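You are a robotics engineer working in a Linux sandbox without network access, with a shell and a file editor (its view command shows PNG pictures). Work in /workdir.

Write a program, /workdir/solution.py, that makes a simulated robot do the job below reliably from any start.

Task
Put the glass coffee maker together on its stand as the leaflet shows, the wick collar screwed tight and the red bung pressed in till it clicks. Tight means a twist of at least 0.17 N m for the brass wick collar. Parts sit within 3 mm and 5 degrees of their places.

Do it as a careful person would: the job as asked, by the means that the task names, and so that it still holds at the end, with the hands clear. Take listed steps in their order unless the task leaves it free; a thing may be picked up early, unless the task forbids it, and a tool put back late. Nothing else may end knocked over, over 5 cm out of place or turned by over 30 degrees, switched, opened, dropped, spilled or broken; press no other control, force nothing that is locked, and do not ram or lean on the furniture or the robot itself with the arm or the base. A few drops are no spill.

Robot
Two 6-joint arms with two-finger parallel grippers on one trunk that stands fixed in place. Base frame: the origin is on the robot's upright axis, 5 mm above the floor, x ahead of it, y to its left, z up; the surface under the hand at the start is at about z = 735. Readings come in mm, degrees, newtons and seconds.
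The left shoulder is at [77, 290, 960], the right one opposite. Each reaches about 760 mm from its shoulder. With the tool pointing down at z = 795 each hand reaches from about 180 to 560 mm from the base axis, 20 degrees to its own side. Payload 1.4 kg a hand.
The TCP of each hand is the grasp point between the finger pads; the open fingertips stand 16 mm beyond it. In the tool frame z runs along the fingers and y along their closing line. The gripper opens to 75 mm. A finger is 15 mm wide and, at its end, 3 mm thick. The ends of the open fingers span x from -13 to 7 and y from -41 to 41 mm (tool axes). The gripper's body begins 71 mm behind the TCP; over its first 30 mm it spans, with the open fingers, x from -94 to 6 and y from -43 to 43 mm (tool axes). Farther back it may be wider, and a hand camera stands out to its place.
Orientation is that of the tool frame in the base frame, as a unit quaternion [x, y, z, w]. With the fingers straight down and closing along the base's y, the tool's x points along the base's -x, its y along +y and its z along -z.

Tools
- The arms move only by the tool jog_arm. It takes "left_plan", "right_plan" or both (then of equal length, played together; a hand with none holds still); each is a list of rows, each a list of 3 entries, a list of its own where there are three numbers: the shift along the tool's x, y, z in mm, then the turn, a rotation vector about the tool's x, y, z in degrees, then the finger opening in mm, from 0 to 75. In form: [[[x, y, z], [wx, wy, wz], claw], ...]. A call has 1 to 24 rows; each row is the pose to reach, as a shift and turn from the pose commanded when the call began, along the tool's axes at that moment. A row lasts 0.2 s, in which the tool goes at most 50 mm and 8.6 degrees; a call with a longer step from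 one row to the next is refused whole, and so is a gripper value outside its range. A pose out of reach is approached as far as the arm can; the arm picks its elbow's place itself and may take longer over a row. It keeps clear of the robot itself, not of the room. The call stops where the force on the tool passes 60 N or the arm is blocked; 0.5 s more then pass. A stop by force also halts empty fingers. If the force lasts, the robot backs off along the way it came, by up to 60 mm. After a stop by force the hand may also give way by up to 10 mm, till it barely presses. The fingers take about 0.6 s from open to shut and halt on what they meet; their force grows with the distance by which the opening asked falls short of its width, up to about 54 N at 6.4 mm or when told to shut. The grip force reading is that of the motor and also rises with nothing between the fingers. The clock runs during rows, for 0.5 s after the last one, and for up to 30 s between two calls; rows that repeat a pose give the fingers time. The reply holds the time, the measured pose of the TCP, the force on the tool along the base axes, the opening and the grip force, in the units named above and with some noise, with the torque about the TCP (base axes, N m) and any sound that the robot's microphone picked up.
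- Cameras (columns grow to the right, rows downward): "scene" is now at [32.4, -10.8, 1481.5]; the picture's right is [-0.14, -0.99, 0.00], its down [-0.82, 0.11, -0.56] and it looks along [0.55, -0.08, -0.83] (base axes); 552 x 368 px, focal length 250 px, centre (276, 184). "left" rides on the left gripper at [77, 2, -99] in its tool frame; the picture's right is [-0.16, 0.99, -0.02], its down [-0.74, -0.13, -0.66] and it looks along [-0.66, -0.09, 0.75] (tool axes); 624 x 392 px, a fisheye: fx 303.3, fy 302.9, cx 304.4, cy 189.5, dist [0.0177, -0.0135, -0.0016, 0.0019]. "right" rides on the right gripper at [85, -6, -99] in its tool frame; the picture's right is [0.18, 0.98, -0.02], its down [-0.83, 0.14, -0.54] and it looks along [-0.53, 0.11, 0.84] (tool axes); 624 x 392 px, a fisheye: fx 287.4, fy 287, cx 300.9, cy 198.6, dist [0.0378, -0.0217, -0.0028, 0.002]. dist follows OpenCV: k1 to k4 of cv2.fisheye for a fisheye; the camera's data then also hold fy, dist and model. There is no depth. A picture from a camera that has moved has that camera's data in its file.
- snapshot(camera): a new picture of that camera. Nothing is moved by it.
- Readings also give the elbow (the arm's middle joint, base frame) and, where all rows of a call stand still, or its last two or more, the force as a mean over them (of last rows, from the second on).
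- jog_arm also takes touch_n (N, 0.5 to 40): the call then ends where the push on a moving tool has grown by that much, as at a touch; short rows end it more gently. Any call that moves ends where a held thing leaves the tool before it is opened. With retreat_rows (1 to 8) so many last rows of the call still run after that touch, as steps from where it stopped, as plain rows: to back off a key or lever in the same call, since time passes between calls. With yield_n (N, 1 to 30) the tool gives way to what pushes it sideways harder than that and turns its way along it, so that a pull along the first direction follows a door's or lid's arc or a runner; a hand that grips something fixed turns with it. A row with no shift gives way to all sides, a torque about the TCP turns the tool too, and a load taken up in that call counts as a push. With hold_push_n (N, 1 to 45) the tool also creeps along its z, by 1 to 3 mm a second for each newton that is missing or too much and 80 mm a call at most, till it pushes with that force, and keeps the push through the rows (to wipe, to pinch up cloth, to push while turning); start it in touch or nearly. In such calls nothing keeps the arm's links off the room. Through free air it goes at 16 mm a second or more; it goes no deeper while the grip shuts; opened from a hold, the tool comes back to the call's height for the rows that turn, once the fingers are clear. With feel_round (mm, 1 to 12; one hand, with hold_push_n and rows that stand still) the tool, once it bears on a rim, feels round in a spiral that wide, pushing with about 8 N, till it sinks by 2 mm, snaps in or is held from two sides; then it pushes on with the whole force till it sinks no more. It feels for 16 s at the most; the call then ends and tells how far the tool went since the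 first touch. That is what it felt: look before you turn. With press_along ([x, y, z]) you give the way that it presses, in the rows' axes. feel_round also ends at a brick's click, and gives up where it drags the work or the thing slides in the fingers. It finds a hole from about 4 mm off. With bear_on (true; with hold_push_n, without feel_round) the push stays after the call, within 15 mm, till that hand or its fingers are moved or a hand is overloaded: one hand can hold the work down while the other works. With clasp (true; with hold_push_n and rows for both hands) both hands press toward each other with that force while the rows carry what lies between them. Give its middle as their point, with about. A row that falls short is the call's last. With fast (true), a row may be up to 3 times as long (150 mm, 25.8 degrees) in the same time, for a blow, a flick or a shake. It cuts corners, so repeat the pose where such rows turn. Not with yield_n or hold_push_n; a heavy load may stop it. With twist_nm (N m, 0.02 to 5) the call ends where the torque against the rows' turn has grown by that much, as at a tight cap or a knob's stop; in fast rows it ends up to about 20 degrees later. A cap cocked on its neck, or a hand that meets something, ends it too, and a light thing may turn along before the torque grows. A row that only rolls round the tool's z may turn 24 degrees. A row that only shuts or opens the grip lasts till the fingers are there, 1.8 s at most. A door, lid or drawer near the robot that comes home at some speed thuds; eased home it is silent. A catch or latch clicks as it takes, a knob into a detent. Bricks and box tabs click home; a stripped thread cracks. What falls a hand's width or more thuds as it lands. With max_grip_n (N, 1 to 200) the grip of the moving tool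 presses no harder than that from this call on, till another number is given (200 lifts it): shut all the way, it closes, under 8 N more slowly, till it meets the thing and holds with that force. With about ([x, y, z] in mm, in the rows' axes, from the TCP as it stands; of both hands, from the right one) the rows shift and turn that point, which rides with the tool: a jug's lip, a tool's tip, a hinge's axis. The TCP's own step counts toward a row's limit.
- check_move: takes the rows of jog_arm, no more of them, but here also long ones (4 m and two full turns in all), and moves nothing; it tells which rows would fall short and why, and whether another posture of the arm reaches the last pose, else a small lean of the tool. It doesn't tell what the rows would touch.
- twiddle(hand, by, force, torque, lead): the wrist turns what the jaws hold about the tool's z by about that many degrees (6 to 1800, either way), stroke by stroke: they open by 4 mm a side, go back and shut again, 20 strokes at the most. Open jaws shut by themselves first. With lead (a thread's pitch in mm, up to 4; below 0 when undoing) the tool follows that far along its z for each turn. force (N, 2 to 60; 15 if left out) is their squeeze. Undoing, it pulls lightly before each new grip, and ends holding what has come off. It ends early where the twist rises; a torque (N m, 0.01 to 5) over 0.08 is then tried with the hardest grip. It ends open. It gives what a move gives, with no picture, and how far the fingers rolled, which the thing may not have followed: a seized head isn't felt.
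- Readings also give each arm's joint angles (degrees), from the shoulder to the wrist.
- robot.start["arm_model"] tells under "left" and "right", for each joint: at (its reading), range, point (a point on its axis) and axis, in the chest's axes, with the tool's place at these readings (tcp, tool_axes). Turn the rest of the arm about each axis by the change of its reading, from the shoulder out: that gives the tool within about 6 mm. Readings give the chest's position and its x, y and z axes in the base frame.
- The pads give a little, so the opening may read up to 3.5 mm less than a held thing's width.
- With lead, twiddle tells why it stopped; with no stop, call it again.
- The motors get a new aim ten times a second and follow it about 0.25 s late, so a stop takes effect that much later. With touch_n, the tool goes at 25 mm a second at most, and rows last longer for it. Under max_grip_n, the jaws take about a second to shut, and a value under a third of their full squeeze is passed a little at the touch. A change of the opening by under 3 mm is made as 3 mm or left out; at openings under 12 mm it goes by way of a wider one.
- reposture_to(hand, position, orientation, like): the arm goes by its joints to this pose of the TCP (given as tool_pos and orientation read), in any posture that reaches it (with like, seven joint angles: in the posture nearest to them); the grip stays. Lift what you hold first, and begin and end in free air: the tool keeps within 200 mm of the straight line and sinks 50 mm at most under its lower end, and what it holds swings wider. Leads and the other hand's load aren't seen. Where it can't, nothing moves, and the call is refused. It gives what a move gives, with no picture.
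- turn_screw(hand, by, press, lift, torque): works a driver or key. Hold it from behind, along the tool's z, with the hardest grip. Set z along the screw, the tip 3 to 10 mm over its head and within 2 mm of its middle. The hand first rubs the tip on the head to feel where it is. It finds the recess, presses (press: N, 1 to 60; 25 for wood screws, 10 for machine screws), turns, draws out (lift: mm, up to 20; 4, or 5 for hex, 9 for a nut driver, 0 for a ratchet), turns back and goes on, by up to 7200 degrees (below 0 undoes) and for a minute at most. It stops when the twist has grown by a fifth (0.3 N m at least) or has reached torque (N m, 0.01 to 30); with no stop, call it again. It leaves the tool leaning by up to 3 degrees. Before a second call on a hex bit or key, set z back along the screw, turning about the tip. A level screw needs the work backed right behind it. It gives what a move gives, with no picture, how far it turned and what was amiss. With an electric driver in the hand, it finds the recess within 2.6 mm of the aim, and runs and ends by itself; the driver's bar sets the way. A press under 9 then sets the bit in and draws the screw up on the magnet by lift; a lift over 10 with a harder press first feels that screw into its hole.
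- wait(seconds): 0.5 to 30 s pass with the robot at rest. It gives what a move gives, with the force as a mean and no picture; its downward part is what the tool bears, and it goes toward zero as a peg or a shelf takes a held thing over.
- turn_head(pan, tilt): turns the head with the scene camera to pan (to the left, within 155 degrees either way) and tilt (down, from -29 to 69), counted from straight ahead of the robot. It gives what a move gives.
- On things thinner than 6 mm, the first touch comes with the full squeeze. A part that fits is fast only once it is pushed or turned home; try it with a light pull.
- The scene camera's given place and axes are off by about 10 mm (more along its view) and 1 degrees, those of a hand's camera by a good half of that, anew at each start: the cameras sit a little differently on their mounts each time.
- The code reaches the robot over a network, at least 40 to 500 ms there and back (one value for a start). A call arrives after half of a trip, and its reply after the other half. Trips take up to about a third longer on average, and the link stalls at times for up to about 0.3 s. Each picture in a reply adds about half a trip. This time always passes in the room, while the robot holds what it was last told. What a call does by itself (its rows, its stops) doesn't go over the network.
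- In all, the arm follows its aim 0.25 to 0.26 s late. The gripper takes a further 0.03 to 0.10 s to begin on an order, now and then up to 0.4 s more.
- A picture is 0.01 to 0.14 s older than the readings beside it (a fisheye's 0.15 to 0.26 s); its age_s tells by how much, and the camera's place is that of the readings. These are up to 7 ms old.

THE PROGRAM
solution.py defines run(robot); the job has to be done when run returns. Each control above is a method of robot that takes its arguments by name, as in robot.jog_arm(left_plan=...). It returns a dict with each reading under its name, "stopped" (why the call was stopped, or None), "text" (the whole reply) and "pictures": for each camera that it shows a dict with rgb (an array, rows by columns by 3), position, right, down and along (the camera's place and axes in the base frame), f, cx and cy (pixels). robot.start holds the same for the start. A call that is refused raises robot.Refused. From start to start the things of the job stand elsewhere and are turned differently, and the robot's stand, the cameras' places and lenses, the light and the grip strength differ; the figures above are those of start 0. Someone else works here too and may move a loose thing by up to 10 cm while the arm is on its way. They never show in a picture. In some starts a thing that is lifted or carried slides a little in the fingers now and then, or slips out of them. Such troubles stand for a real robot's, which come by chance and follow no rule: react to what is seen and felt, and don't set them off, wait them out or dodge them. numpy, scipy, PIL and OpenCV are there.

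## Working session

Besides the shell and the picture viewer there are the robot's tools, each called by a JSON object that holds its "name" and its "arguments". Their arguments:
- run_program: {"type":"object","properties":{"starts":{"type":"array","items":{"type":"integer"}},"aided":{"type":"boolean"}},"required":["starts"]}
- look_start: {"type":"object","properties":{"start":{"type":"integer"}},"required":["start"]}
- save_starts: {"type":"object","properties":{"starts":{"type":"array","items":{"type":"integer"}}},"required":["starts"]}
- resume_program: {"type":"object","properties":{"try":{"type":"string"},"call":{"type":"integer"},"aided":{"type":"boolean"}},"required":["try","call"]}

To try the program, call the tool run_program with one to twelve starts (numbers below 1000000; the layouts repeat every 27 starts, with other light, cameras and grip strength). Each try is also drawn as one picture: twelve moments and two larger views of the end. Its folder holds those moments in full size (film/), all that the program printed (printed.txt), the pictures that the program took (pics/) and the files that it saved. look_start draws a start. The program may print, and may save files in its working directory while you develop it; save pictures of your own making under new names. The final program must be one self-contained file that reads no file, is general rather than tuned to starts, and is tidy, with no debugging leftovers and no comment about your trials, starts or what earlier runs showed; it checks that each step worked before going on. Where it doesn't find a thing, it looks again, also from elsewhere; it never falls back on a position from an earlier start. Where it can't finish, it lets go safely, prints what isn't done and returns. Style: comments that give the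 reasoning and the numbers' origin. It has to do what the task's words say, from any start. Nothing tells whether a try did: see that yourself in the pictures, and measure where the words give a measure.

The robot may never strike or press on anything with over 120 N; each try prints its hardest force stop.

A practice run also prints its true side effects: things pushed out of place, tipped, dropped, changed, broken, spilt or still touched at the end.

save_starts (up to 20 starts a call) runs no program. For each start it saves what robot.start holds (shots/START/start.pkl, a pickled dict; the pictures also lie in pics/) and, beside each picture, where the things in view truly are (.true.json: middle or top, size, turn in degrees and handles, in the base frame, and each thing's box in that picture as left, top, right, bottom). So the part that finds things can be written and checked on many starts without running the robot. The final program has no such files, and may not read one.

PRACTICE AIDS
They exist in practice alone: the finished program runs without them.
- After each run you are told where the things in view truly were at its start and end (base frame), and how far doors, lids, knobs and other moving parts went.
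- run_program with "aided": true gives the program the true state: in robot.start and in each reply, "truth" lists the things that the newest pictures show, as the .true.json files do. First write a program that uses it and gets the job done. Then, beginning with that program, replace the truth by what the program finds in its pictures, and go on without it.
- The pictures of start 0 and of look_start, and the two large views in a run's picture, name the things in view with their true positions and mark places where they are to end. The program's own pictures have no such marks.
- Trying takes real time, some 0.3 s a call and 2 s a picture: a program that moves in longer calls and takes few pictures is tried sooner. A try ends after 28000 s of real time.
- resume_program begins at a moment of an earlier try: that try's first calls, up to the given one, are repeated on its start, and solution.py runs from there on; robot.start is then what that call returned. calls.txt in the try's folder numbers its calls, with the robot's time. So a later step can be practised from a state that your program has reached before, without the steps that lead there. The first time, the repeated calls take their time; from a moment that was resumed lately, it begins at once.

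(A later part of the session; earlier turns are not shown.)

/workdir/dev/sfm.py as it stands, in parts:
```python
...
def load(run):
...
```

```bash
cd /workdir && cat runs/018*/dbg.txt
```

```text
20 482.30510310858887
209  307.5            p [499.3 -99.9 953.2] z [ 17.9   8.2 -53.8] yaw 24.8 F [-1.2, -0.5, -0.3] M [-0.03, 0.01, -0.03] w 26.2 0.0
== mark touch call 209
210  308.5 F4         p [498.8 -99.9 953. ] z [ 17.8   8.5 -53.8] yaw 25.1 F [3.5, 2.0, 4.3] M [0.08, 0.1, -0.05] w 26.2 0.0
     lag [-0.1  1.3  0.4  1.   0.  -0.2]
211  309.4 F8         p [ 499.1 -100.6  951.7] z [ 17.3   8.3 -54. ] yaw 24.9 F [-7.6, -3.8, 3.2] M [0.04, -0.02, 0.0] w 26.2 0.0
     lag [-0.   2.6  1.7  1.6  0.5  0. ]
212  310.4 F12        p [ 498.8 -100.8  951.1] z [ 17.3   8.2 -54. ] yaw 24.8 F [0.7, -0.2, 11.0] M [0.07, 0.0, 0.03] w 26.2 0.0
     lag [ 0.1  3.3  2.9  2.1  0.4 -0.1]
213  311.4 F16        p [ 498.4 -100.2  950.5] z [ 17.5   8.  -54. ] yaw 24.9 F [2.1, 0.9, 14.9] M [0.15, 0.0, 0.02] w 26.2 0.1
     lag [ 0.1  4.9  3.   3.6  0.1 -0.1]
214  312.3 F20        p [ 497.6 -100.3  949.6] z [ 17.3   8.  -54. ] yaw 24.9 F [-5.8, -2.5, 15.2] M [0.1, -0.1, -0.06] w 26.2 0.1
     lag [ 0.2  6.2  3.3  4.5  0.2 -0.1]
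215  313.3 F24        p [ 496.9 -101.   948.9] z [ 17.1   7.8 -54.1] yaw 24.9 F [-3.5, -2.9, 20.1] M [0.24, -0.01, 0.09] w 26.2 0.0
     lag [ 0.   7.5  4.   5.3  0.1 -0.1]
216  314.3 F28        p [ 495.5 -101.6  945.9] z [ 16.5   7.6 -54.3] yaw 24.9 F [-3.1, -1.6, 23.3] M [0.19, -0.1, 0.01] w 26.2 0.0
     lag [ 0.   8.5  4.8  6.   0.1 -0.1]
217  315.2 F32        p [ 495.1 -101.5  941.5] z [ 15.9   7.3 -54.6] yaw 24.9 F [3.8, 1.6, 28.3] M [0.22, -0.06, -0.01] w 26.2 0.1
     lag [ 0.1  9.1  6.   6.5  0.2 -0.1]
218  316.2 F36        p [ 495.  -101.6  940.7] z [ 15.8   7.3 -54.6] yaw 24.9 F [1.5, 0.7, 32.1] M [0.3, -0.15, -0.01] w 26.2 0.1
     lag [ 0.1 10.4  6.7  7.5  0.2 -0.1]
219  317.1 F40        p [ 494.3 -100.8  940.1] z [ 15.7   7.3 -54.6] yaw 24.9 F [0.1, -0.3, 34.4] M [0.32, -0.21, 0.03] w 26.2 0.1
     lag [-0.1 11.8  7.2  8.6  0.2 -0.2]
   ! 220 {'heard': 'snap'}
220  318.1 F44        p [ 494.4 -101.2  938.8] z [ 15.6   7.4 -54.6] yaw 25.0 F [3.8, 2.4, 39.2] M [0.39, -0.19, -0.01] w 26.2 0.1
     lag [-0.  13.   7.9  9.7  0.3 -0. ]
      truth bung  [492.0, -98.0, 932.0] yaw -125.0 tilt 0 [918.0, 945.0]
      truth globe  [492.0, -98.0, 871.0] yaw -124.0 tilt 0 [808.0, 933.0]
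223  322.8            p [501.6 -99.9 957.8] z [ 18.4   8.3 -53.6] yaw 24.6 F [-9.2, -4.3, -4.2] M [-0.02, -0.04, -0.02] w 26.2 0.0
224  324.0            p [ 500.1 -101.2  982.6] z [ 18.2   8.  -53.8] yaw 24.6 F [-10.8, -4.9, -5.0] M [0.06, -0.05, 0.03] w 26.2 0.0
      truth bung  [493.0, -98.0, 932.0] yaw -125.0 tilt 0 [918.0, 945.0]
      truth globe  [493.0, -98.0, 871.0] yaw -124.0 tilt 0 [808.0, 933.0]
== mark pressed call 226
```

```bash
cd /workdir && grep -A16 -m1 "contact" runs/013_start5/printed.txt | cut -c1-230; grep -m3 '!' runs/013_start5/printed.txt | cut -c1-600
```

```text
 135.8 contact        p [590.73 420.59 748.85] z [ 27.94   6.26 -49.64] yaw 12.5 F [ 1.8 -0.1  0.7] M [-0.01, 0.07, 0.05] w 28.1 0.0
 136.9 F3             p [590.41 420.55 748.2 ] z [ 27.82   6.24 -49.7 ] yaw 12.5 F [0.7 0.1 4.2] M [-0.11, -0.02, -0.04] w 28.1 0.0
       off [-11.19  -2.26 -13.38] [-0.02  1.37 -0.17  1.72 -0.06 -0.21]
 138.2 F6             p [590.32 419.95 748.09] z [ 27.75   6.03 -49.77] yaw 12.4 F [7.3 1.4 5.9] M [-0.1, 0.03, -0.07] w 28.1 0.1
       off [-26.2   -4.76 -28.54] [-0.03  2.58  0.55  3.07  0.14 -0.2 ]
 139.5 F12            p [588.79 419.61 746.82] z [ 27.17   5.9  -50.1 ] yaw 12.4 F [-1.2 -1.5 11. ] M [-0.02, -0.06, 0.07] w 28.1 0.1
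       off [-55.2  -12.56 -54.12] [ 0.06  4.66  2.31  5.23 -0.11 -0.16]
 140.9 F18            p [586.53 418.88 745.57] z [ 26.39   5.62 -50.55] yaw 12.3 F [-1.1  0.2 17.8] M [0.03, -0.19, 0.05] w 28.1 0.1
       off [-85.97 -19.73 -76.52] [ 0.13  6.97  3.79  7.6  -0.03 -0.05]
 142.2 F24            p [583.06 417.78 743.23] z [ 25.2    5.34 -51.18] yaw 12.3 F [-1.4  0.4 23.8] M [-0.01, -0.32, -0.04] w 28.1 0.1
       off [-117.09  -24.63  -93.47] [-0.06  9.09  5.38  9.75 -0.07 -0.27]
 143.6 F30            p [579.79 416.39 737.53] z [ 24.26   4.93 -51.67] yaw 12.2 F [-2.2  0.5 29.3] M [0.09, -0.59, 0.0] w 28.1 0.1
       off [-148.65  -32.2  -103.24] [ 0.04 11.21  6.19 13.16 -0.04 -0.07]
   ! {'stopped': 'stopped in row 4 (left hand): the arm was blocked (hand on something outside); the commanded pose is now the measured one'}
 145.4 F36            p [594.95 420.48 748.99] z [ 27.17   5.8  -50.11] yaw 12.2 F [-3.3 -0.9  0.6] M [0.01, 0.01, -0.02] w 28.1 0.1
       off [0. 0. 0.] [0. 0. 0. 0. 0. 0.]
 146.8 up             p [574.3  416.24 772.89] z [ 23.79   5.24 -51.86] yaw 12.6 F [-6.8 -1.5  0. ] M [-0.02, -0.05, -0.04] w 28.1 0.0
   ! {'stopped': 'stopped in row 4 (left hand): the arm was blocked (hand on something outside); the commanded pose is now the measured one'}
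```

```bash
cd /workdir && tail -32 runs/013_start5/printed.txt | cut -c1-150 | grep -v "^ *[0-9.]* F" | tail -16; python3 - <<'E'
import pickle
st,log,v,e=pickle.load(open('/workdir/runs/013_start5/log.pkl','rb'))
import numpy as np
for i,(n,k,r) in enumerate(log):
    if r.get('stopped'):
        for j in (i-2,i-1,i):
            n,k,r=log[j];rows=k['left_plan'];print(j,len(rows),np.round(rows[-1][0],1),np.round(rows[-1][1],1),r['left_joint angles'])
        print(r['text'][:900])
E
```

```text
 146.8 up             p [574.3  416.24 772.89] z [ 23.79   5.24 -51.86] yaw 12.6 F [-6.8 -1.5  0. ] M [-0.02, -0.05, -0.04] w 28.1 0.0
 152.1 contact        p [379.19 400.16 746.47] z [  0.06  -0.09 -57.3 ] yaw 17.1 F [1.9 0.  1.3] M [0.06, -0.05, 0.01] w 28.1 0.2
       off [13.58  4.07 -7.86] [-0.07  0.5   0.41 -4.54 -0.08  0.17]
       off [ 11.21   3.09 -13.06] [-0.04  1.12  0.88 -5.31 -0.19 -0.13]
       off [  7.17   1.52 -23.78] [ 0.    2.74  1.24 -6.46 -0.24 -0.14]
       off [  1.4    0.62 -33.71] [-0.07  4.27  1.69 -7.39 -0.1  -0.14]
       off [ -5.7   -0.09 -43.07] [-0.26  5.74  2.23 -8.21 -0.04 -0.23]
       off [-12.29  -3.41 -51.55] [-0.13  7.24  2.58 -8.79 -0.23 -0.15]
       off [-22.49  -7.29 -57.25] [-0.09  8.71  2.65 -8.05 -0.44 -0.15]
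       off [-39.62 -12.06 -65.71] [-0.07 10.33  3.87 -7.97 -0.31 -0.13]
       off [-51.68 -16.3  -68.95] [ 0.04 11.54  4.07 -6.7  -0.33 -0.13]
       off [-35.09 -11.28 -48.39] [ 0.04  7.49  3.49 -4.99 -0.23 -0.04]
       off [-12.76  -3.91 -26.22] [-0.07  3.62  2.1  -3.93 -0.25 -0.24]
       off [ 6.49  1.36 -8.38] [ 0.    0.77  1.01 -4.02 -0.16  0.06]
       off [18.26  6.11 -1.29] [-0.22 -0.21  0.32 -4.9  -0.21 -0.02]
 169.1 up             p [381.05 400.04 786.78] z [ -0.3   0.1 -57.3] yaw 17.5 F [-4.7 -0.9  0.4] M [-0.02, -0.07, -0.02] w 28.1 0.1
128 4 [37.   0.9 15.2] [-0.1  7.2  0.1] [-12.1, 62.5, 0.0, 65.7, 28.8, 90.6, 0.9]
129 4 [35.7 -1.2 15.9] [ 0.1  7.5 -0. ] [-12.1, 63.3, 0.0, 65.2, 29.6, 90.4, 0.9]
130 4 [34.4 -0.5 19.9] [ 0.1  7.2 -0. ] [-12.1, 63.0, 0.0, 64.1, 27.6, 90.6, 0.8]
time_s: 145.4
left_tool_pos: [597.0, 417.0, 743.9]
left_orientation: [-0.112, 0.969, 0.027, 0.217]
left_force: [-3.3, -0.9, 0.6]
left_wrist_torque: [0.01, 0.01, -0.02]
left_width: 28.1
left_grasp_force: 0.1
left_joint angles: [-12.1, 63.0, 0.0, 64.1, 27.6, 90.6, 0.8]
left_elbow: [309.0, 354.1, 1080.0]
right_tool_pos: [249.3, -479.4, 1002.1]
right_orientation: [0.206, 0.965, -0.063, 0.152]
right_force: [-0.8, -0.4, -0.3]
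right_wrist_torque: [0.01, -0.02, 0.01]
right_width: 75.0
right_grasp_force: 0.1
right_joint angles: [-42.1, -10.5, 0.0, 108.8, 63.0, 87.6, -17.6]
right_elbow: [39.1, -281.0, 1219.9]
left joints allow a turn about the tool's z of: [120.0, -120.0]
chest position: [-0.3, -0.2, 960.1]
chest axes: [[1.0, 0.0002, 0.0001], [-0.0002, 1.0, 0.0], [-0.0001, 0.0, 1.0]]
head pan, tilt: [-5.1, 57.6]
stops so far: 1
stopped in row 4 (left hand): the arm was blocked (hand on something o
```

```bash
cd /workdir && ls && ls src dev && wc -l src/* && cat dev/mk.sh && cat src/10_geometry.py src/20_arm.py
```

```text
__pycache__
dev
pics
runs
shots
solution.py
src
src_old
start0
v
dev:
__pycache__
all.pkl
ba.py
base0.py
base1.py
cam.py
e1.py
e2.py
e3.py
e4.py
fitall.py
fitfinger.py
fitkin.py
h.py
kin.py
ld.py
lib.py
mk.sh
mont.py
mounts.pkl
sfm.py
t1.py
t10.py
t2.py
t3.py
t4.py
t5.py
t6.py
t7.py
t8.py
t9.py
t_cal.py
t_fit.py
vw.py
w0.pkl
w1.pkl
w10.pkl
w11.pkl
w12.pkl
w13.pkl
w2.pkl
w3.pkl
w4.pkl
w5.pkl
w6.pkl
w7.pkl
w8.pkl
w9.pkl
x1.py
x2.py
x3.py
x4.py
x5.py
x6.py
x7.py
x8.py

src:
10_geometry.py
20_arm.py
25_view.py
30_calib.py
40_shapes.py
45_parts.py
50_fit.py
55_search.py
60_world.py
70_rig.py
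80_sight.py
85_handle.py
  137 src/10_geometry.py
  105 src/20_arm.py
  137 src/25_view.py
  131 src/30_calib.py
   78 src/40_shapes.py
   69 src/45_parts.py
  106 src/50_fit.py
   54 src/55_search.py
   66 src/60_world.py
  224 src/70_rig.py
  229 src/80_sight.py
  204 src/85_handle.py
 1540 total
#!/bin/sh
cd /workdir; cat src/[1-8]*.py dev/h.py "$1" > solution.py; python3 -m py_compile solution.py
from collections import namedtuple
from functools import lru_cache
from itertools import combinations, product

import cv2
import numpy as np
from scipy import ndimage, sparse
from scipy.sparse.csgraph import connected_components
from scipy.spatial import cKDTree
from scipy.spatial.transform import Rotation

HANDS = ("left", "right")
SIDE = {"left": 1.0, "right": -1.0}
OTHER = {"left": "right", "right": "left"}
UP = np.array([0.0, 0.0, 1.0])
BASE = np.eye(4)


# ------------------------------------------------------------------ geometry
# Millimetres and degrees throughout; a pose is a 4 x 4 matrix.

def unit(v):
    v = np.asarray(v, float)
    return v / np.maximum(np.linalg.norm(v, axis=-1, keepdims=True), 1e-12)


def skew(v):
    """Cross-product matrices of one vector or of many."""
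    return np.cross(np.eye(3), np.asarray(v, float)[..., None, :])


def turn(rotvec):
    return cv2.Rodrigues(np.radians(np.asarray(rotvec, float)))[0]


def turn_of(matrix):
    return Rotation.from_matrix(matrix).as_rotvec(degrees=True)


def nearest_turn(matrix):
    """The rotation that a matrix of rounded figures stands for."""
    return Rotation.from_matrix(matrix).as_matrix()


def pose(position=(0, 0, 0), axes=np.eye(3)):
    T = np.eye(4)
    T[:3, :3], T[:3, 3] = axes, position
    return T


def inverse(T):
    return pose(-T[:3, :3].T @ T[:3, 3], T[:3, :3].T)


def apply(T, points):
    return np.asarray(points, float) @ T[:3, :3].T + T[:3, 3]


def shifted(T, shift):
    return pose(T[:3, 3] + shift, T[:3, :3])


def between(A, B, t):
    """The pose at the share t of the straight way from A to B."""
    return pose(A[:3, 3] + t * (B[:3, 3] - A[:3, 3]), A[:3, :3] @ turn(t * turn_of(A[:3, :3].T @ B[:3, :3])))


def apart(A, B):
    """Distance and angle between two poses."""
    return float(np.linalg.norm(B[:3, 3] - A[:3, 3])), float(np.linalg.norm(turn_of(A[:3, :3].T @ B[:3, :3])))


def spun(T, angle):
    """T after a turn about its own z axis."""
    return T @ pose(axes=turn([0, 0, angle]))


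def heading(yaw):
    return np.array([np.cos(np.radians(yaw)), np.sin(np.radians(yaw)), 0.0])


def bearing(v):
    return float(np.degrees(np.arctan2(v[1], v[0])))


def wrap(angle):
    return (angle + 180.0) % 360.0 - 180.0


def lean(T):
    """Angle between a part's axis and the vertical."""
    return float(np.degrees(np.arccos(np.clip(T[2, 2], -1, 1))))


def hand_axes(yaw, pitch):
    """Tool axes with a level closing line: pitch 0 points the fingers down, 90 ahead along yaw."""
    return turn([0, 0, yaw]) @ turn([0, -pitch, 0]) @ np.diag([-1.0, 1.0, -1.0])


def hand_yaw(T):
    return bearing(np.cross(T[:3, 1], UP))


class Lens:
    """The pinhole or fisheye model that comes with a picture."""

    def __init__(self, picture):
        self.f = np.array([picture["f"], picture.get("fy", picture["f"])])
        self.c = np.array([picture["cx"], picture["cy"]])
        self.k = np.array(picture["dist"]) if "dist" in picture else None

    def _stretch(self, angle):
        a = angle * angle
        return 1 + a * (self.k[0] + a * (self.k[1] + a * (self.k[2] + a * self.k[3])))

    def project(self, q):
        if self.k is None:
            return q[..., :2] / np.maximum(q[..., 2:], 1e-3) * self.f + self.c
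        r = np.maximum(np.hypot(q[..., 0], q[..., 1]), 1e-9)
        angle = np.minimum(np.arctan2(r, q[..., 2]), 1.5)
        return q[..., :2] * (angle * self._stretch(angle) / r)[..., None] * self.f + self.c

    def jacobian(self, q):
        return np.stack([self.project(q + e) - self.project(q - e) for e in 0.05 * np.eye(3)], -1) / 0.1

    def rays(self, pixels):
        m = (np.asarray(pixels, float) - self.c) / self.f
        if self.k is None:
            return unit(np.concatenate([m, np.ones_like(m[..., :1])], -1))
        angle = r = np.maximum(np.linalg.norm(m, axis=-1), 1e-9)
        for _ in range(6):
            angle = r / self._stretch(angle)
        return np.concatenate([m * (np.sin(angle) / r)[..., None], np.cos(angle)[..., None]], -1)


def camera_pose(picture):
    return pose(picture["position"], nearest_turn(np.array([picture["right"], picture["down"], picture["along"]]).T))


# ---------------------------------------------------------------- arm model

REAL_JOINTS = [0, 1, 3, 4, 5, 6]    # the third of the seven readings is a joint that this arm lacks
# Masses (kg) of the links beyond joints 2 to 6, estimated from their size, and the give of each
# joint (degrees per N m) that, with these masses, accounts for the sag that the cameras measure.
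LINK_MASS = np.array([1.4, 1.0, 0.45, 0.4, 0.7])
JOINT_GIVE = np.array([0.0, 0.05, 0.04, 0.2, 0.8, 0.0])
BACKLASH = np.array([0.08, 0, 0, 0, 0, 0])    # degrees either way; gravity takes it up in the other joints
OFFSETS, CAMERA, SAG, FOOTING = slice(0, 6), slice(6, 12), 12, slice(13, 18)


class ArmModel:
    """Kinematics of one arm, and the errors of its readings as far as they are calibrated.

    `error` holds the joints' constant offsets, the camera's shift and turn in its own axes, the
    relative size of the sag under gravity less one, and the shift and tilt of the arm's foot.
    """

    def __init__(self, start, hand):
        model = start["arm_model"][hand]
        chest = pose(start["chest position"], nearest_turn(np.array(start["chest axes"]).T))
        self.hand = hand
        self.home = np.array(model["at"])[REAL_JOINTS]
        self.limits = np.array(model["range"])[REAL_JOINTS]
        self.points = apply(chest, np.array(model["point"])[REAL_JOINTS])
        self.axes = unit(np.array(model["axis"])[REAL_JOINTS] @ chest[:3, :3].T)
        self.tool = chest @ pose(model["tcp"], nearest_turn(np.array(model["tool_axes"]).T))
        self.base = self.points[0] * [1, 1, 0]
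        self.error = np.zeros(18)
        self.mount = inverse(self.read_pose(start)) @ camera_pose(start["pictures"][hand])

    def read_pose(self, reply):
        return pose(reply[self.hand + "_tool_pos"], Rotation.from_quat(reply[self.hand + "_orientation"]).as_matrix())

    def read_joints(self, reply):
        """The motors' angles. They are read to 0.1 degrees, so the tool's position, read to 0.1 mm, refines them."""
        joints = np.array(reply[self.hand + "_joint angles"])[REAL_JOINTS]
        T, J = self.jacobian(joints)
        J = np.radians(J[:3])
        return joints + J.T @ np.linalg.solve(J @ J.T + np.eye(3), reply[self.hand + "_tool_pos"] - T[:3, 3])

    def chain(self, joints):
        """The tool's pose, and a point on each joint's axis with that axis."""
        R, t, points, axes = np.eye(3), np.zeros(3), np.zeros((6, 3)), np.zeros((6, 3))
        for i in range(6):
            points[i], axes[i] = R @ self.points[i] + t, R @ self.axes[i]
            R = R @ turn(self.axes[i] * (joints[i] - self.home[i]))
            t = points[i] - R @ self.points[i]
        return pose(t, R) @ self.tool, points, axes

    def jacobian(self, joints):
        """The tool's pose, and its shift and turn per radian of each joint."""
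        T, points, axes = self.chain(joints)
        return T, np.vstack([(skew(axes) @ (T[:3, 3] - points)[..., None])[..., 0].T, axes.T])

    def invert(self, target, guess):
        """The chain's angles for a pose, or None (damped least squares; a radian counts as 200 mm)."""
        joints, last, scale = np.array(guess, float), np.inf, np.radians([1, 1, 1, 200, 200, 200])
        for _ in range(40):
            T, J = self.jacobian(joints)
            miss = np.r_[target[:3, 3] - T[:3, 3], scale[3:] * turn_of(target[:3, :3] @ T[:3, :3].T)]
            size, J = np.linalg.norm(miss), J * scale[:, None]
            if size < 0.02 or abs(last - size) < 1e-3 * size:
                break
            step = np.linalg.solve(J.T @ J + 0.01 * np.eye(6), J.T @ miss)
            joints, last = joints + step * min(1, 25 / np.abs(step).max()), size
            joints = np.clip(joints, self.limits[:, 0] - 8, self.limits[:, 1] + 8)
        return joints if size < 0.2 else None

    def sag(self, joints):
        T, points, axes = self.chain(joints)
        centres = np.vstack([(points[1:4] + points[2:5]) / 2, points[5], apply(T, [-40, 0, -95])])
        moments = np.cumsum((centres * LINK_MASS[:, None])[::-1], 0)[::-1]
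        masses = np.cumsum(LINK_MASS[::-1])[::-1]
        torque = (skew(moments - masses[:, None] * points[1:]) @ (-9.81e-3 * UP) * axes[1:]).sum(1)
        return JOINT_GIVE * np.r_[0, torque]

    def deviation(self, joints):
        return self.error[OFFSETS] + (1 + self.error[SAG]) * self.sag(joints)

    def footing(self):
        R = turn([*self.error[FOOTING][3:], 0])
        return pose(self.points[0] - R @ self.points[0] + self.error[FOOTING][:3], R)

    def true_chain(self, joints):
        """As chain, but where the arm truly is at these angles of its motors."""
        T, points, axes = self.chain(joints + self.deviation(joints))
        footing = self.footing()
        return footing @ T, apply(footing, points), axes @ footing[:3, :3].T

    def camera(self):
        """The camera's true pose in the tool frame."""
        return self.mount @ pose(self.error[CAMERA][:3], turn(self.error[CAMERA][3:]))

    def solve(self, target, guess):
        """Motor angles that truly put the tool at the target, or None."""
        links = self.invert(inverse(self.footing()) @ target, guess)
        return None if links is None else links - self.deviation(links - self.error[OFFSETS])

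    def slack(self, joints):
        """Degrees left to the nearest joint limit; the elbow is straight at 14, and stiff near it."""
        low = np.maximum(self.limits[:, 0], [-180, -180, 22, -180, 8, -180])
        return float(np.minimum(joints - low, self.limits[:, 1] - joints).min())
```

```bash
cd /workdir && cat src/25_view.py src/40_shapes.py src/45_parts.py src/50_fit.py
```

```text
# ------------------------------------------------------ gripper and pictures

# Outline of a finger as the hand's camera sees it, measured from pictures at several openings:
# tool x, distance outward from the pad's face, tool z. It runs down the slanted far edge of the
# inner face, round the tip and back up the outer edge.
FINGER_OUTLINE = np.array([[-44.6, 1.9, -30.0], [-18.1, 0.15, -0.3], [-5.2, 0.15, 14.2], [5.1, 0.2, 14.2],
                           [5.7, 2.7, 14.2], [5.9, 7.6, -13.5], [6.05, 21.5, -47.1]])
# The same as functions of z: x of the far edge, and the inner and outer face's distance from the pad's.
FINGER_FAR_EDGE = ([-57, -44, -30, -0.3, 14.2], [-94, -66, -44.6, -18.1, -5.2])
FINGER_SPLAY = ([-66, 0], [4, 0])
FINGER_THICKNESS = ([-66, -47.1, -13.5, 14.2], [27, 21.5, 7.6, 2.7])


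def in_gripper(points, width, margin=0.0):
    """Which points (tool axes) lie in the fingers, the gripper's body or the wrist."""
    x, y, z = points[..., 0], np.abs(points[..., 1]), points[..., 2]
    far_edge, thickness = np.interp(z - margin, *FINGER_FAR_EDGE), np.interp(z - margin, *FINGER_THICKNESS)
    splay = np.interp(z, *FINGER_SPLAY)
    finger = ((z < 14.2 + margin) & (z > -71) & (x < 6 + margin) & (x > far_edge - margin)
              & (y > width / 2 + splay - margin) & (y < width / 2 + thickness + margin))
    body = (z < -58 + margin) & (z > -101) & (np.abs(x + 44) < 50 + margin) & (y < max(45, width / 2 + 27) + margin)
    wrist = (z <= -101) & (z > -260) & (np.hypot(x + 44, y) < 32 + margin)
    return finger | body | wrist


def gripper_depth(lens, mount, width, shape):
    """Per pixel, the distance to the hand's own gripper: infinite where the view is free."""
    rows, columns = np.mgrid[0:shape[0]:2, 0:shape[1]:2]
    rays = (lens.rays(np.dstack([columns, rows])) @ mount[:3, :3].T).astype(np.float32)
    depth = np.full(rows.shape, np.inf, np.float32)
    # A ray can enter only through the face toward the camera (x = 6) or a finger's inner face.
    with np.errstate(divide="ignore", invalid="ignore"):
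        entries = [(5.9 - mount[0, 3]) / rays[..., 0]] + [
            (np.sign(rays[..., 1]) * (width / 2 + inset) - mount[1, 3]) / rays[..., 1] for inset in (0.3, 1.2, 2.5, 4.1)]
    for t in entries + [np.full(rows.shape, d, np.float32) for d in (90, 110, 130)]:
        t = np.clip(np.nan_to_num(t), 0, 400)
        hit = in_gripper(mount[:3, 3] + t[..., None] * rays, width)
        depth[hit] = np.minimum(depth[hit], t[hit])
    return cv2.resize(cv2.erode(depth, np.ones((3, 3))), shape[::-1], interpolation=cv2.INTER_NEAREST)


class View:
    """A picture, with where its camera and both hands were when it was taken."""

    def __init__(self, name, picture, models, joints, widths, loads=()):
        self.name, self.rgb, self.lens = name, np.ascontiguousarray(picture["rgb"]), Lens(picture)
        self.models, self.joints, self.widths, self.loads = models, dict(joints), dict(widths), dict(loads)
        self.T = camera_pose(picture)
        self.features = self.depth = None
        self.open = np.ones(self.rgb.shape[:2], bool)
        # The square root evens out the contrast of dark and bright things.
        self.smooth = cv2.GaussianBlur(np.sqrt(self.rgb.astype(np.float32) / 255), (0, 0), 0.7)
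        self.place()
        if name in HANDS:
            self.mask_gripper()

    def place(self):
        """Work out the true poses of the hands and the camera anew, with the calibration as it stands."""
        self.arms = {hand: self.models[hand].true_chain(self.joints[hand]) for hand in HANDS}
        self.hands = {hand: arm[0] for hand, arm in self.arms.items()}
        if self.name in HANDS:
            self.T = self.hands[self.name] @ self.models[self.name].camera()

    def mask_gripper(self):
        self.depth = gripper_depth(self.lens, self.models[self.name].camera(), self.widths[self.name], self.rgb.shape[:2])
        rows, columns = np.mgrid[:self.rgb.shape[0], :self.rgb.shape[1]]
        self.depth[np.hypot(columns - self.lens.c[0], rows - self.lens.c[1]) > 1.08 * self.lens.f[0]] = 0    # dark corners
        self.open = np.isinf(self.depth)

    def pixels(self, points):
        return self.lens.project(apply(inverse(self.T), points))

    def sees(self, points):
        """Which points lie in the picture and not behind the hand's own gripper."""
        q = apply(inverse(self.T), points)
        uv = np.round(self.lens.project(q)).astype(int)
        size = np.array(self.rgb.shape[1::-1])
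        seen = (q[..., 2] > 5) & ((uv > 2) & (uv < size - 3)).all(-1)
        if self.depth is not None:
            uv = np.clip(uv, 0, size - 1)
            seen &= np.linalg.norm(q, axis=-1) < self.depth[uv[..., 1], uv[..., 0]] - 2
        return seen


def sample(image, pixels):
    """Bilinear samples of an image at an array of pixel positions (rows by columns by 2)."""
    pixels = pixels.astype(np.float32)
    return cv2.remap(image, pixels[..., 0], pixels[..., 1], cv2.INTER_LINEAR, borderMode=cv2.BORDER_REPLICATE)


def peak(profiles):
    """Place of each row's maximum, interpolated by a parabola, and its height."""
    rows = np.arange(len(profiles))
    k = np.clip(profiles.argmax(1), 1, profiles.shape[1] - 2)
    a, b, c = profiles[rows, k - 1], profiles[rows, k], profiles[rows, k + 1]
    return k + np.clip(0.5 * (a - c) / np.minimum(a - 2 * b + c, -1e-9), -1, 1), b


def fit_mount(model, views):
    """The camera's error from the outline of the open fingers: (six values, information, share fitting).

    In the mean of many views the room blurs into a backdrop that is lighter than the fingers.
    """
    lens, width = views[0].lens, views[0].widths[model.hand]
    image = cv2.GaussianBlur(np.mean([v.rgb.max(2) for v in views], 0).astype(np.float32), (0, 0), 0.6)
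    counts = np.maximum(2, np.linalg.norm(np.diff(FINGER_OUTLINE, axis=0), axis=1) // 1.5).astype(int)
    along = np.concatenate([i + (np.arange(n) + 0.5) / n for i, n in enumerate(counts)])
    sides = np.repeat([1, -1], len(along))

    def outline(shift):
        finger = np.stack([np.interp(along + shift, range(len(FINGER_OUTLINE)), c) for c in FINGER_OUTLINE.T], 1)
        finger[:, 1] += width / 2
        return np.vstack([finger, finger * [1, -1, 1]])

    def pixels(error, points):
        return lens.project(apply(inverse(model.mount @ pose(error[:3], turn(error[3:]))), points))

    points, ahead, spread = outline(0), outline(0.01), ERROR_SPREAD[CAMERA]
    fits = []
    # A camera 12 mm off moves the outline by 30 px, so the search begins from a grid of shifts.
    for start in [[x, y, 0, 0, 0, 0] for x in (-8.0, 0.0, 8.0) for y in (-8.0, 0.0, 8.0)]:
        error = np.array(start)
        for reach in (20, 16, 12, 8, 5, 3, 2, 2):
            uv = pixels(error, points)
            outward = unit(pixels(error, ahead) - uv)[:, ::-1] * [1, -1] * sides[:, None]
            steps = np.arange(-reach - 0.5, reach + 0.6, 0.5)
            line = sample(image, uv[:, None] + steps[:, None] * outward[:, None])
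            place, height = peak(line[:, 2:] - line[:, :-2])
            miss = 0.5 * place - reach
            weight = (height > 4) * (uv[:, 1] < image.shape[0] - 4) / (1 + (miss / max(0.3, reach / 3)) ** 2) / 0.3 ** 2
            J = np.stack([((pixels(error + e, points) - uv) * outward).sum(1) / 0.01 for e in 0.01 * np.eye(6)], 1)
            information = J.T @ (J * weight[:, None])
            error = error + np.linalg.solve(information + np.diag(spread ** -2), J.T @ (weight * miss) - error / spread ** 2)
        fits.append((error, information, float(np.mean((np.abs(miss) < 0.5) & (height > 4)))))
    return max(fits, key=lambda fit: fit[2])


# ------------------------------------------------------------------- shapes

def circle(radius, height, spacing):
    """Points round a level circle, and their tangents."""
    a = np.linspace(0, 2 * np.pi, max(8, int(2 * np.pi * radius / spacing)), endpoint=False)
    return np.c_[radius * np.cos(a), radius * np.sin(a), np.full_like(a, height)], np.c_[-np.sin(a), np.cos(a), 0 * a]


class Lathe:
    """A part that is round about its z axis, with z = 0 at its foot.

    outline is the closed cross-section as (radius, height), anticlockwise. circles are the creases
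    and colour changes that show in a picture, walls the stretches of outline whose silhouette does.
    """

    def __init__(self, outline, circles, walls):
        self.outline, self.circles, self.walls = np.array(outline, float), circles, walls
        self.radius, self.height = self.outline.max(0)
        section = np.zeros((int(4 * self.height) + 241, int(4 * self.radius) + 121), np.uint8)
        mirrored = np.where(self.outline[:, :1] == 0, self.outline - [30, 0], self.outline)
        cv2.fillPoly(section, [np.round(4 * (mirrored + [0, 30])).astype(np.int32)], 1)
        self.field = (ndimage.distance_transform_edt(1 - section) - ndimage.distance_transform_edt(section)) / 4
        # Points 8 mm apart stand for the part when it is carried past things.
        rings = np.vstack([np.linspace(p, q, int(np.linalg.norm(q - p) / 8) + 1, endpoint=False)
                           for p, q in zip(self.outline[:-1], self.outline[1:])])
        self.surface = np.vstack([circle(r, z, 8)[0] for r, z in rings])

    def distance(self, points):
        """Signed distance to the surface, from a table in quarter millimetres that reaches 30 mm out."""
        row, column = 4 * (points[..., 2] + 30), 4 * np.hypot(points[..., 0], points[..., 1])
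        i, j = np.clip(row, 0, self.field.shape[0] - 1), np.minimum(column, self.field.shape[1] - 1)
        return self.field[(i + 0.5).astype(int), (j + 0.5).astype(int)] + np.hypot(row - i, column - j) / 4

    def edges(self, eye, spacing):
        """Points on the lines that an eye at this place may see, and their tangents."""
        points, tangents = [np.zeros((0, 3))], [np.zeros((0, 3))]
        for r, z in self.circles:
            rim, along = circle(r, z, spacing)
            points.append(rim)
            tangents.append(along)
        for r0, z0, r1, z1 in self.walls:
            # The silhouette of a cone is the line along which its normal is square to the sight line.
            cosine = (r0 + (r1 - r0) / (z1 - z0) * (eye[2] - z0)) / max(np.hypot(eye[0], eye[1]), 1e-6)
            if abs(cosine) < 0.97:
                n = max(1, int(np.hypot(r1 - r0, z1 - z0) / spacing))
                t = (np.arange(n)[:, None] + 0.5) / n
                for a in np.arctan2(eye[1], eye[0]) + np.arccos(cosine) * np.array([1, -1]):
                    foot, head = np.array([r0 * np.cos(a), r0 * np.sin(a), z0]), np.array([r1 * np.cos(a), r1 * np.sin(a), z1])
                    points.append(foot + t * (head - foot))
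                    tangents.append(np.tile(unit(head - foot), (n, 1)))
        return np.vstack(points), np.vstack(tangents)


class Upper:
    """A shape of which only the edges above some height count."""

    def __init__(self, shape, level):
        self.shape, self.level, self.height, self.distance = shape, level, shape.height + level, shape.distance

    def edges(self, eye, spacing):
        points, tangents = self.shape.edges(eye, spacing)
        return points[points[:, 2] >= self.level], tangents[points[:, 2] >= self.level]


def cylinder(radius, height):
    return Lathe([(0, 0), (radius, 0), (radius, height), (0, height)], [], [])


def arc(radius, centre, first, last, count=10):
    """Outline of a ball's belt between two heights."""
    a = np.linspace(np.arcsin((first - centre) / radius), np.arcsin((last - centre) / radius), count)
    return [(radius * np.cos(t), centre + radius * np.sin(t)) for t in a]


def stretches(outline):
    return [(*p, *q) for p, q in zip(outline[:-1], outline[1:])]


def box_distance(points, centre, half, rounding=0.0):
    """Signed distance to an upright box with rounded corners."""
    q = np.abs(points - centre) - half + [rounding, rounding, 0]
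    level = np.hypot(*np.maximum(q[..., :2], 0).T).T + np.minimum(q[..., :2].max(-1), 0) - rounding
    return np.hypot(np.maximum(level, 0), np.maximum(q[..., 2], 0)) + np.minimum(np.maximum(level, q[..., 2]), 0)


class Stand:
    """The stand, with its origin on the table under the ring's middle and x toward its post.

    The guide for the burner is a U of low rails that opens toward -x.
    """

    PLATE_TOP, RING_TOP = 13.0, 84.0
    radius, height = 115.0, 90.0
    ring = Lathe([(29.5, 74.5), (37, 74.5), (37, 84), (30.5, 84)],
                 circles=[(37, 84), (37, 74.5), (30.5, 84), (29.5, 74.5)], walls=[(37, 74.5, 37, 84)])
    post = Lathe([(0, 13), (9, 13), (9, 20), (5.2, 23), (5.2, 86), (0, 90)], circles=[], walls=[(5.2, 25, 5.2, 72)])
    post_place = np.array([53.0, 0.0, 0.0])
    # Straight edges of the half with y > 0: plate's top and foot, rails' top and foot, lead-in.
    lines = np.array([(-97, 0, 13, -97, 40, 13), (-79, 58, 13, 55, 58, 13), (73, 40, 13, 73, 0, 13),
                      (-97, 0, 0, -97, 40, 0), (-79, 58, 0, 55, 58, 0),
                      (-20, 26.4, 19, 25, 26.4, 19), (26.5, 25, 19, 26.5, 0, 19),
                      (-20, 26.4, 13, 25, 26.4, 13), (26.5, 25, 13, 26.5, 0, 13), (-40, 31.5, 19, -24, 27.2, 19)], float)

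    def distance(self, points):
        half = np.where([False, True, False], np.abs(points), points)
        return np.min([box_distance(points, [-12, 0, 6.5], [85, 58, 6.5], 18),
                       self.ring.distance(points), self.post.distance(points - self.post_place),
                       box_distance(points, [44, 0, 79], [8, 5, 4.5]),
                       box_distance(half, [5, 30.5, 16], [28, 4.1, 3]), box_distance(half, [-33, 34, 16], [10, 4.5, 3]),
                       box_distance(points, [30, 0, 16], [3.5, 34, 3])], 0)

    def edges(self, eye, spacing):
        ring, post = self.ring.edges(eye, spacing), self.post.edges(eye - self.post_place, spacing)
        points, tangents = [ring[0], post[0] + self.post_place], [ring[1], post[1]]
        for line in np.vstack([self.lines, self.lines * [1, -1, 1, 1, -1, 1]]):
            count = int(np.linalg.norm(line[3:] - line[:3]) / spacing) + 1
            points.append(line[:3] + (np.arange(count)[:, None] + 0.5) / count * (line[3:] - line[:3]))
            tangents.append(np.tile(unit(line[3:] - line[:3]), (count, 1)))
        return np.vstack(points), np.vstack(tangents)


# All sizes are measured from close pictures of the parts, good to about half a millimetre.
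GLOBE_BALL = arc(44.3, 42.5, 13.0, 81.0)
SHAPES = {
    "stand": Stand(),
    "collar": Lathe([(0, 0), (15, 0), (15, 12.5), (11, 14.3), (3.7, 14.5), (3.7, 19.5), (2, 22), (0, 22)],
                    circles=[(15, 0), (15, 12.5), (3.7, 14.5)], walls=[(15, 0, 15, 12.5), (3.7, 14.5, 3.7, 19.5)]),
    "burner": Lathe([(0, 0), (26, 0), (26, 23.2), (19.5, 30), (10, 31), (10, 38), (6.5, 38), (6.5, 25), (0, 25)],
                    circles=[(26, 0), (26, 23.2), (10, 38), (6.5, 38)],
                    walls=[(26, 0, 26, 23.2), (26, 23.2, 19.5, 30), (10, 31, 10, 38)]),
    "bung": Lathe([(7, 0), (15.2, 0), (17.4, 4), (17.4, 14.3), (22, 14.3), (22, 26.7), (8, 26.7), (7, 23)],
                  circles=[(15.2, 0), (22, 14.3), (22, 26.7), (8, 26.7)], walls=[(17.4, 4, 17.4, 14.3), (22, 14.3, 22, 26.7)]),
    "lid": Lathe([(0, 0), (30, 0), (30, 6.6), (38, 6.6), (38, 9.6), (10, 16), (11, 18), (11, 33), (8, 35), (0, 35)],
                 circles=[(30, 0), (38, 6.6), (38, 9.6), (11, 33)], walls=[(11, 18, 11, 33)]),
    "globe": Lathe([(0, 0), (27, 0), (28, 9), (36, 9), (36, 11.3)] + GLOBE_BALL
                   + [(20.5, 93), (21.2, 93), (21.2, 122.3), (20.5, 125), (17.7, 125), (17.7, 85), (0, 85)],
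                   circles=[(27, 0), (36, 9), (36, 11.3), (21.2, 93), (21.2, 122.3), (17.7, 125)],
                   walls=[(21.2, 93, 21.2, 122.3)] + stretches(GLOBE_BALL)),
    "funnel": Lathe([(4.5, 0), (6.5, 0), (6.5, 100), (13, 100), (13, 111), (36, 138), (36, 184), (36.7, 184), (36.7, 192),
                     (33, 192), (33, 139), (4.5, 108)],
                    circles=[(36.7, 184), (36.7, 192), (33, 192)],
                    walls=[(36.7, 184, 36.7, 192), (36, 138, 36, 184), (13, 111, 36, 138), (13, 100, 13, 111)]),
    "rod": Lathe([(0, 0), (3.5, 0), (3.5, 24), (11.3, 35), (3.8, 42), (3.8, 77), (6.6, 79), (6.6, 96), (3.7, 97.5), (0, 97.5)],
                 circles=[(3.7, 97.5)], walls=[(5.4, 26, 11.3, 35), (11.3, 35, 3.8, 42), (3.8, 42, 3.8, 77), (6.6, 79, 6.6, 96)]),
}


# ---------------------------------------------------- fitting shapes to edges

# Brightness and two colour differences of the smoothed picture; colour counts for more, because
# shading and reflections change it less.
CHANNELS = np.array([[0.33, 0.34, 0.33], [1.0, -1.0, 0.0], [0.5, 0.5, -1.0]], np.float32)
FAINT_EDGE = 0.012    # change per pixel in these channels that stands clear of the cameras' grain


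def visible_edges(view, shape, T, others=()):
    """The shape's edge points that the view can see at pose T, with their tangents (shape's axes)."""
    eye = apply(inverse(T), view.T[:3, 3])
    points, tangents = shape.edges(eye, max(1.0, np.linalg.norm(eye - [0, 0, shape.height / 2]) / 130))
    seen = view.sees(apply(T, points))
    points, tangents = points[seen], tangents[seen]
    sight = points[:, None] + np.r_[1.5:40:1.5, 40:200:4][:, None] * unit(eye - points)[:, None]
    seen = shape.distance(sight).min(1, initial=1) > -0.45
    sight = apply(T, sight)
    for other, place in others:
        seen &= other.distance(apply(inverse(place), sight)).min(1, initial=1) > 0.3
    for hand in HANDS:
        if hand != view.name and np.linalg.norm(view.hands[hand][:3, 3] - T[:3, 3]) < 350:
            seen &= ~in_gripper(apply(inverse(view.hands[hand]), sight), view.widths[hand], 1.5).any(1)
    return points[seen], tangents[seen]


def edge_profiles(view, points, tangents, reach):
    """Edge strength across each point, in half pixels out to the reach, and how the point's
    distance across its edge changes per mm that it moves (base axes)."""
    q = apply(inverse(view.T), points)
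    J = view.lens.jacobian(q) @ view.T[:3, :3].T
    along = unit((J @ tangents[..., None])[..., 0])
    across = along[:, ::-1] * [1, -1]
    line = view.lens.project(q)[:, None] + np.arange(-reach - 0.5, reach + 0.6, 0.5)[:, None] * across[:, None]
    colour = sum(sample(view.smooth, line + k * along[:, None]) for k in (-1, 0, 1)) @ CHANNELS.T / 3
    return np.linalg.norm(colour[:, 2:] - colour[:, :-2], axis=-1), (across[:, None] @ J)[:, 0]


def moved(T, step, pivot):
    """T after a shift and a turn about a point, both in its own axes."""
    R = turn(step[3:])
    return T @ pose(step[:3] + pivot - R @ pivot, R)


Fit = namedtuple("Fit", "T share count")    # a pose, the share of the edge points found in place, the number in view


def fit_shape(shape, start, spread, sightings, pivot=(0, 0, 0)):
    """Fit a pose to the edges in one or more views.

    spread is how far the start may be off: shifts and turns (about pivot) in the shape's axes, zero
    for what is known. A sighting is (view, frame, others): the pose is sought in that frame, such
    as the hand that holds the part, and others are the (shape, pose) pairs that may hide it.
    """
    pivot, spread = np.asarray(pivot, float), np.maximum(np.asarray(spread, float), 1e-4)
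    random = np.random.default_rng(0)

    def measure(state, edges, reach):
        profiles, rows = [], []
        for (view, frame, _), (points, tangents) in zip(sightings, edges):
            if len(points):
                T = frame @ moved(start, state, pivot)
                strength, gradient = edge_profiles(view, apply(T, points), tangents @ T[:3, :3].T, reach)
                gradient = gradient @ (frame @ start)[:3, :3]
                profiles.append(strength)
                rows.append(np.c_[gradient, np.radians(np.cross((points - pivot) @ turn(state[3:]).T, gradient))])
        return np.vstack(profiles), np.vstack(rows)

    def find_edges(state):
        edges = [visible_edges(view, shape, frame @ moved(start, state, pivot), others) for view, frame, others in sightings]
        return edges if sum(len(points) for points, _ in edges) >= 12 else None

    state = np.zeros(6)
    # Search: score a cloud of poses by the edges that they would lie on, and narrow it round the best.
    for scale in (1.0, 0.4):
        edges = find_edges(state)
        if edges is None:
            return Fit(start, 0.0, 0)
        reach = 40 if scale == 1 else 20
        profiles, J = measure(state, edges, reach)
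        if len(J) > 500:
            chosen = random.choice(len(J), 500, replace=False)
            profiles, J = profiles[chosen], J[chosen]
        ridges = np.maximum(profiles - 0.7 * ndimage.uniform_filter1d(profiles, 9), 0)
        ridges = ridges / (ridges + FAINT_EDGE)
        cloud = random.normal(size=(2500, 6)) * spread * scale
        cloud[0] = 0
        for blur, jitter in ((3.0, 0.3), (2.0, 0.15), (1.2, 0.07), (0.8, 0.03), (0.8, 0.0)):
            index = np.clip(2 * (cloud @ J.T + reach) + 0.5, 0, 4 * reach).astype(int)
            score = ndimage.gaussian_filter1d(ridges, blur)[np.arange(len(J)), index].mean(1)
            best = cloud[np.argsort(0.002 * (((state + cloud) / spread) ** 2).sum(1) - score)[:40]]
            cloud = np.vstack([best, np.repeat(best, 15, 0) + random.normal(size=(600, 6)) * spread * scale * jitter])
        state = state + best[0]
    # Polish: least squares on the nearest edges, with strays weighted down.
    edges = find_edges(state) or edges
    for tolerance in (1.0, 0.7, 0.5, 0.5):
        profiles, J = measure(state, edges, 2)
        place, height = peak(profiles)
        miss = 0.5 * place - 2
        found = (np.abs(miss) < 1.6) & (height > FAINT_EDGE)
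        weight = found * height / (height + 3 * FAINT_EDGE) / (1 + (miss / tolerance) ** 2) ** 2
        information = J.T @ (J * weight[:, None]) + np.diag(spread ** -2)
        state = state + np.linalg.solve(information, J.T @ (weight * miss) - state / spread ** 2)
    fitting = found & (np.abs(miss) < 0.8)
    return Fit(moved(start, state, pivot), float(fitting.mean()), len(fitting))
```

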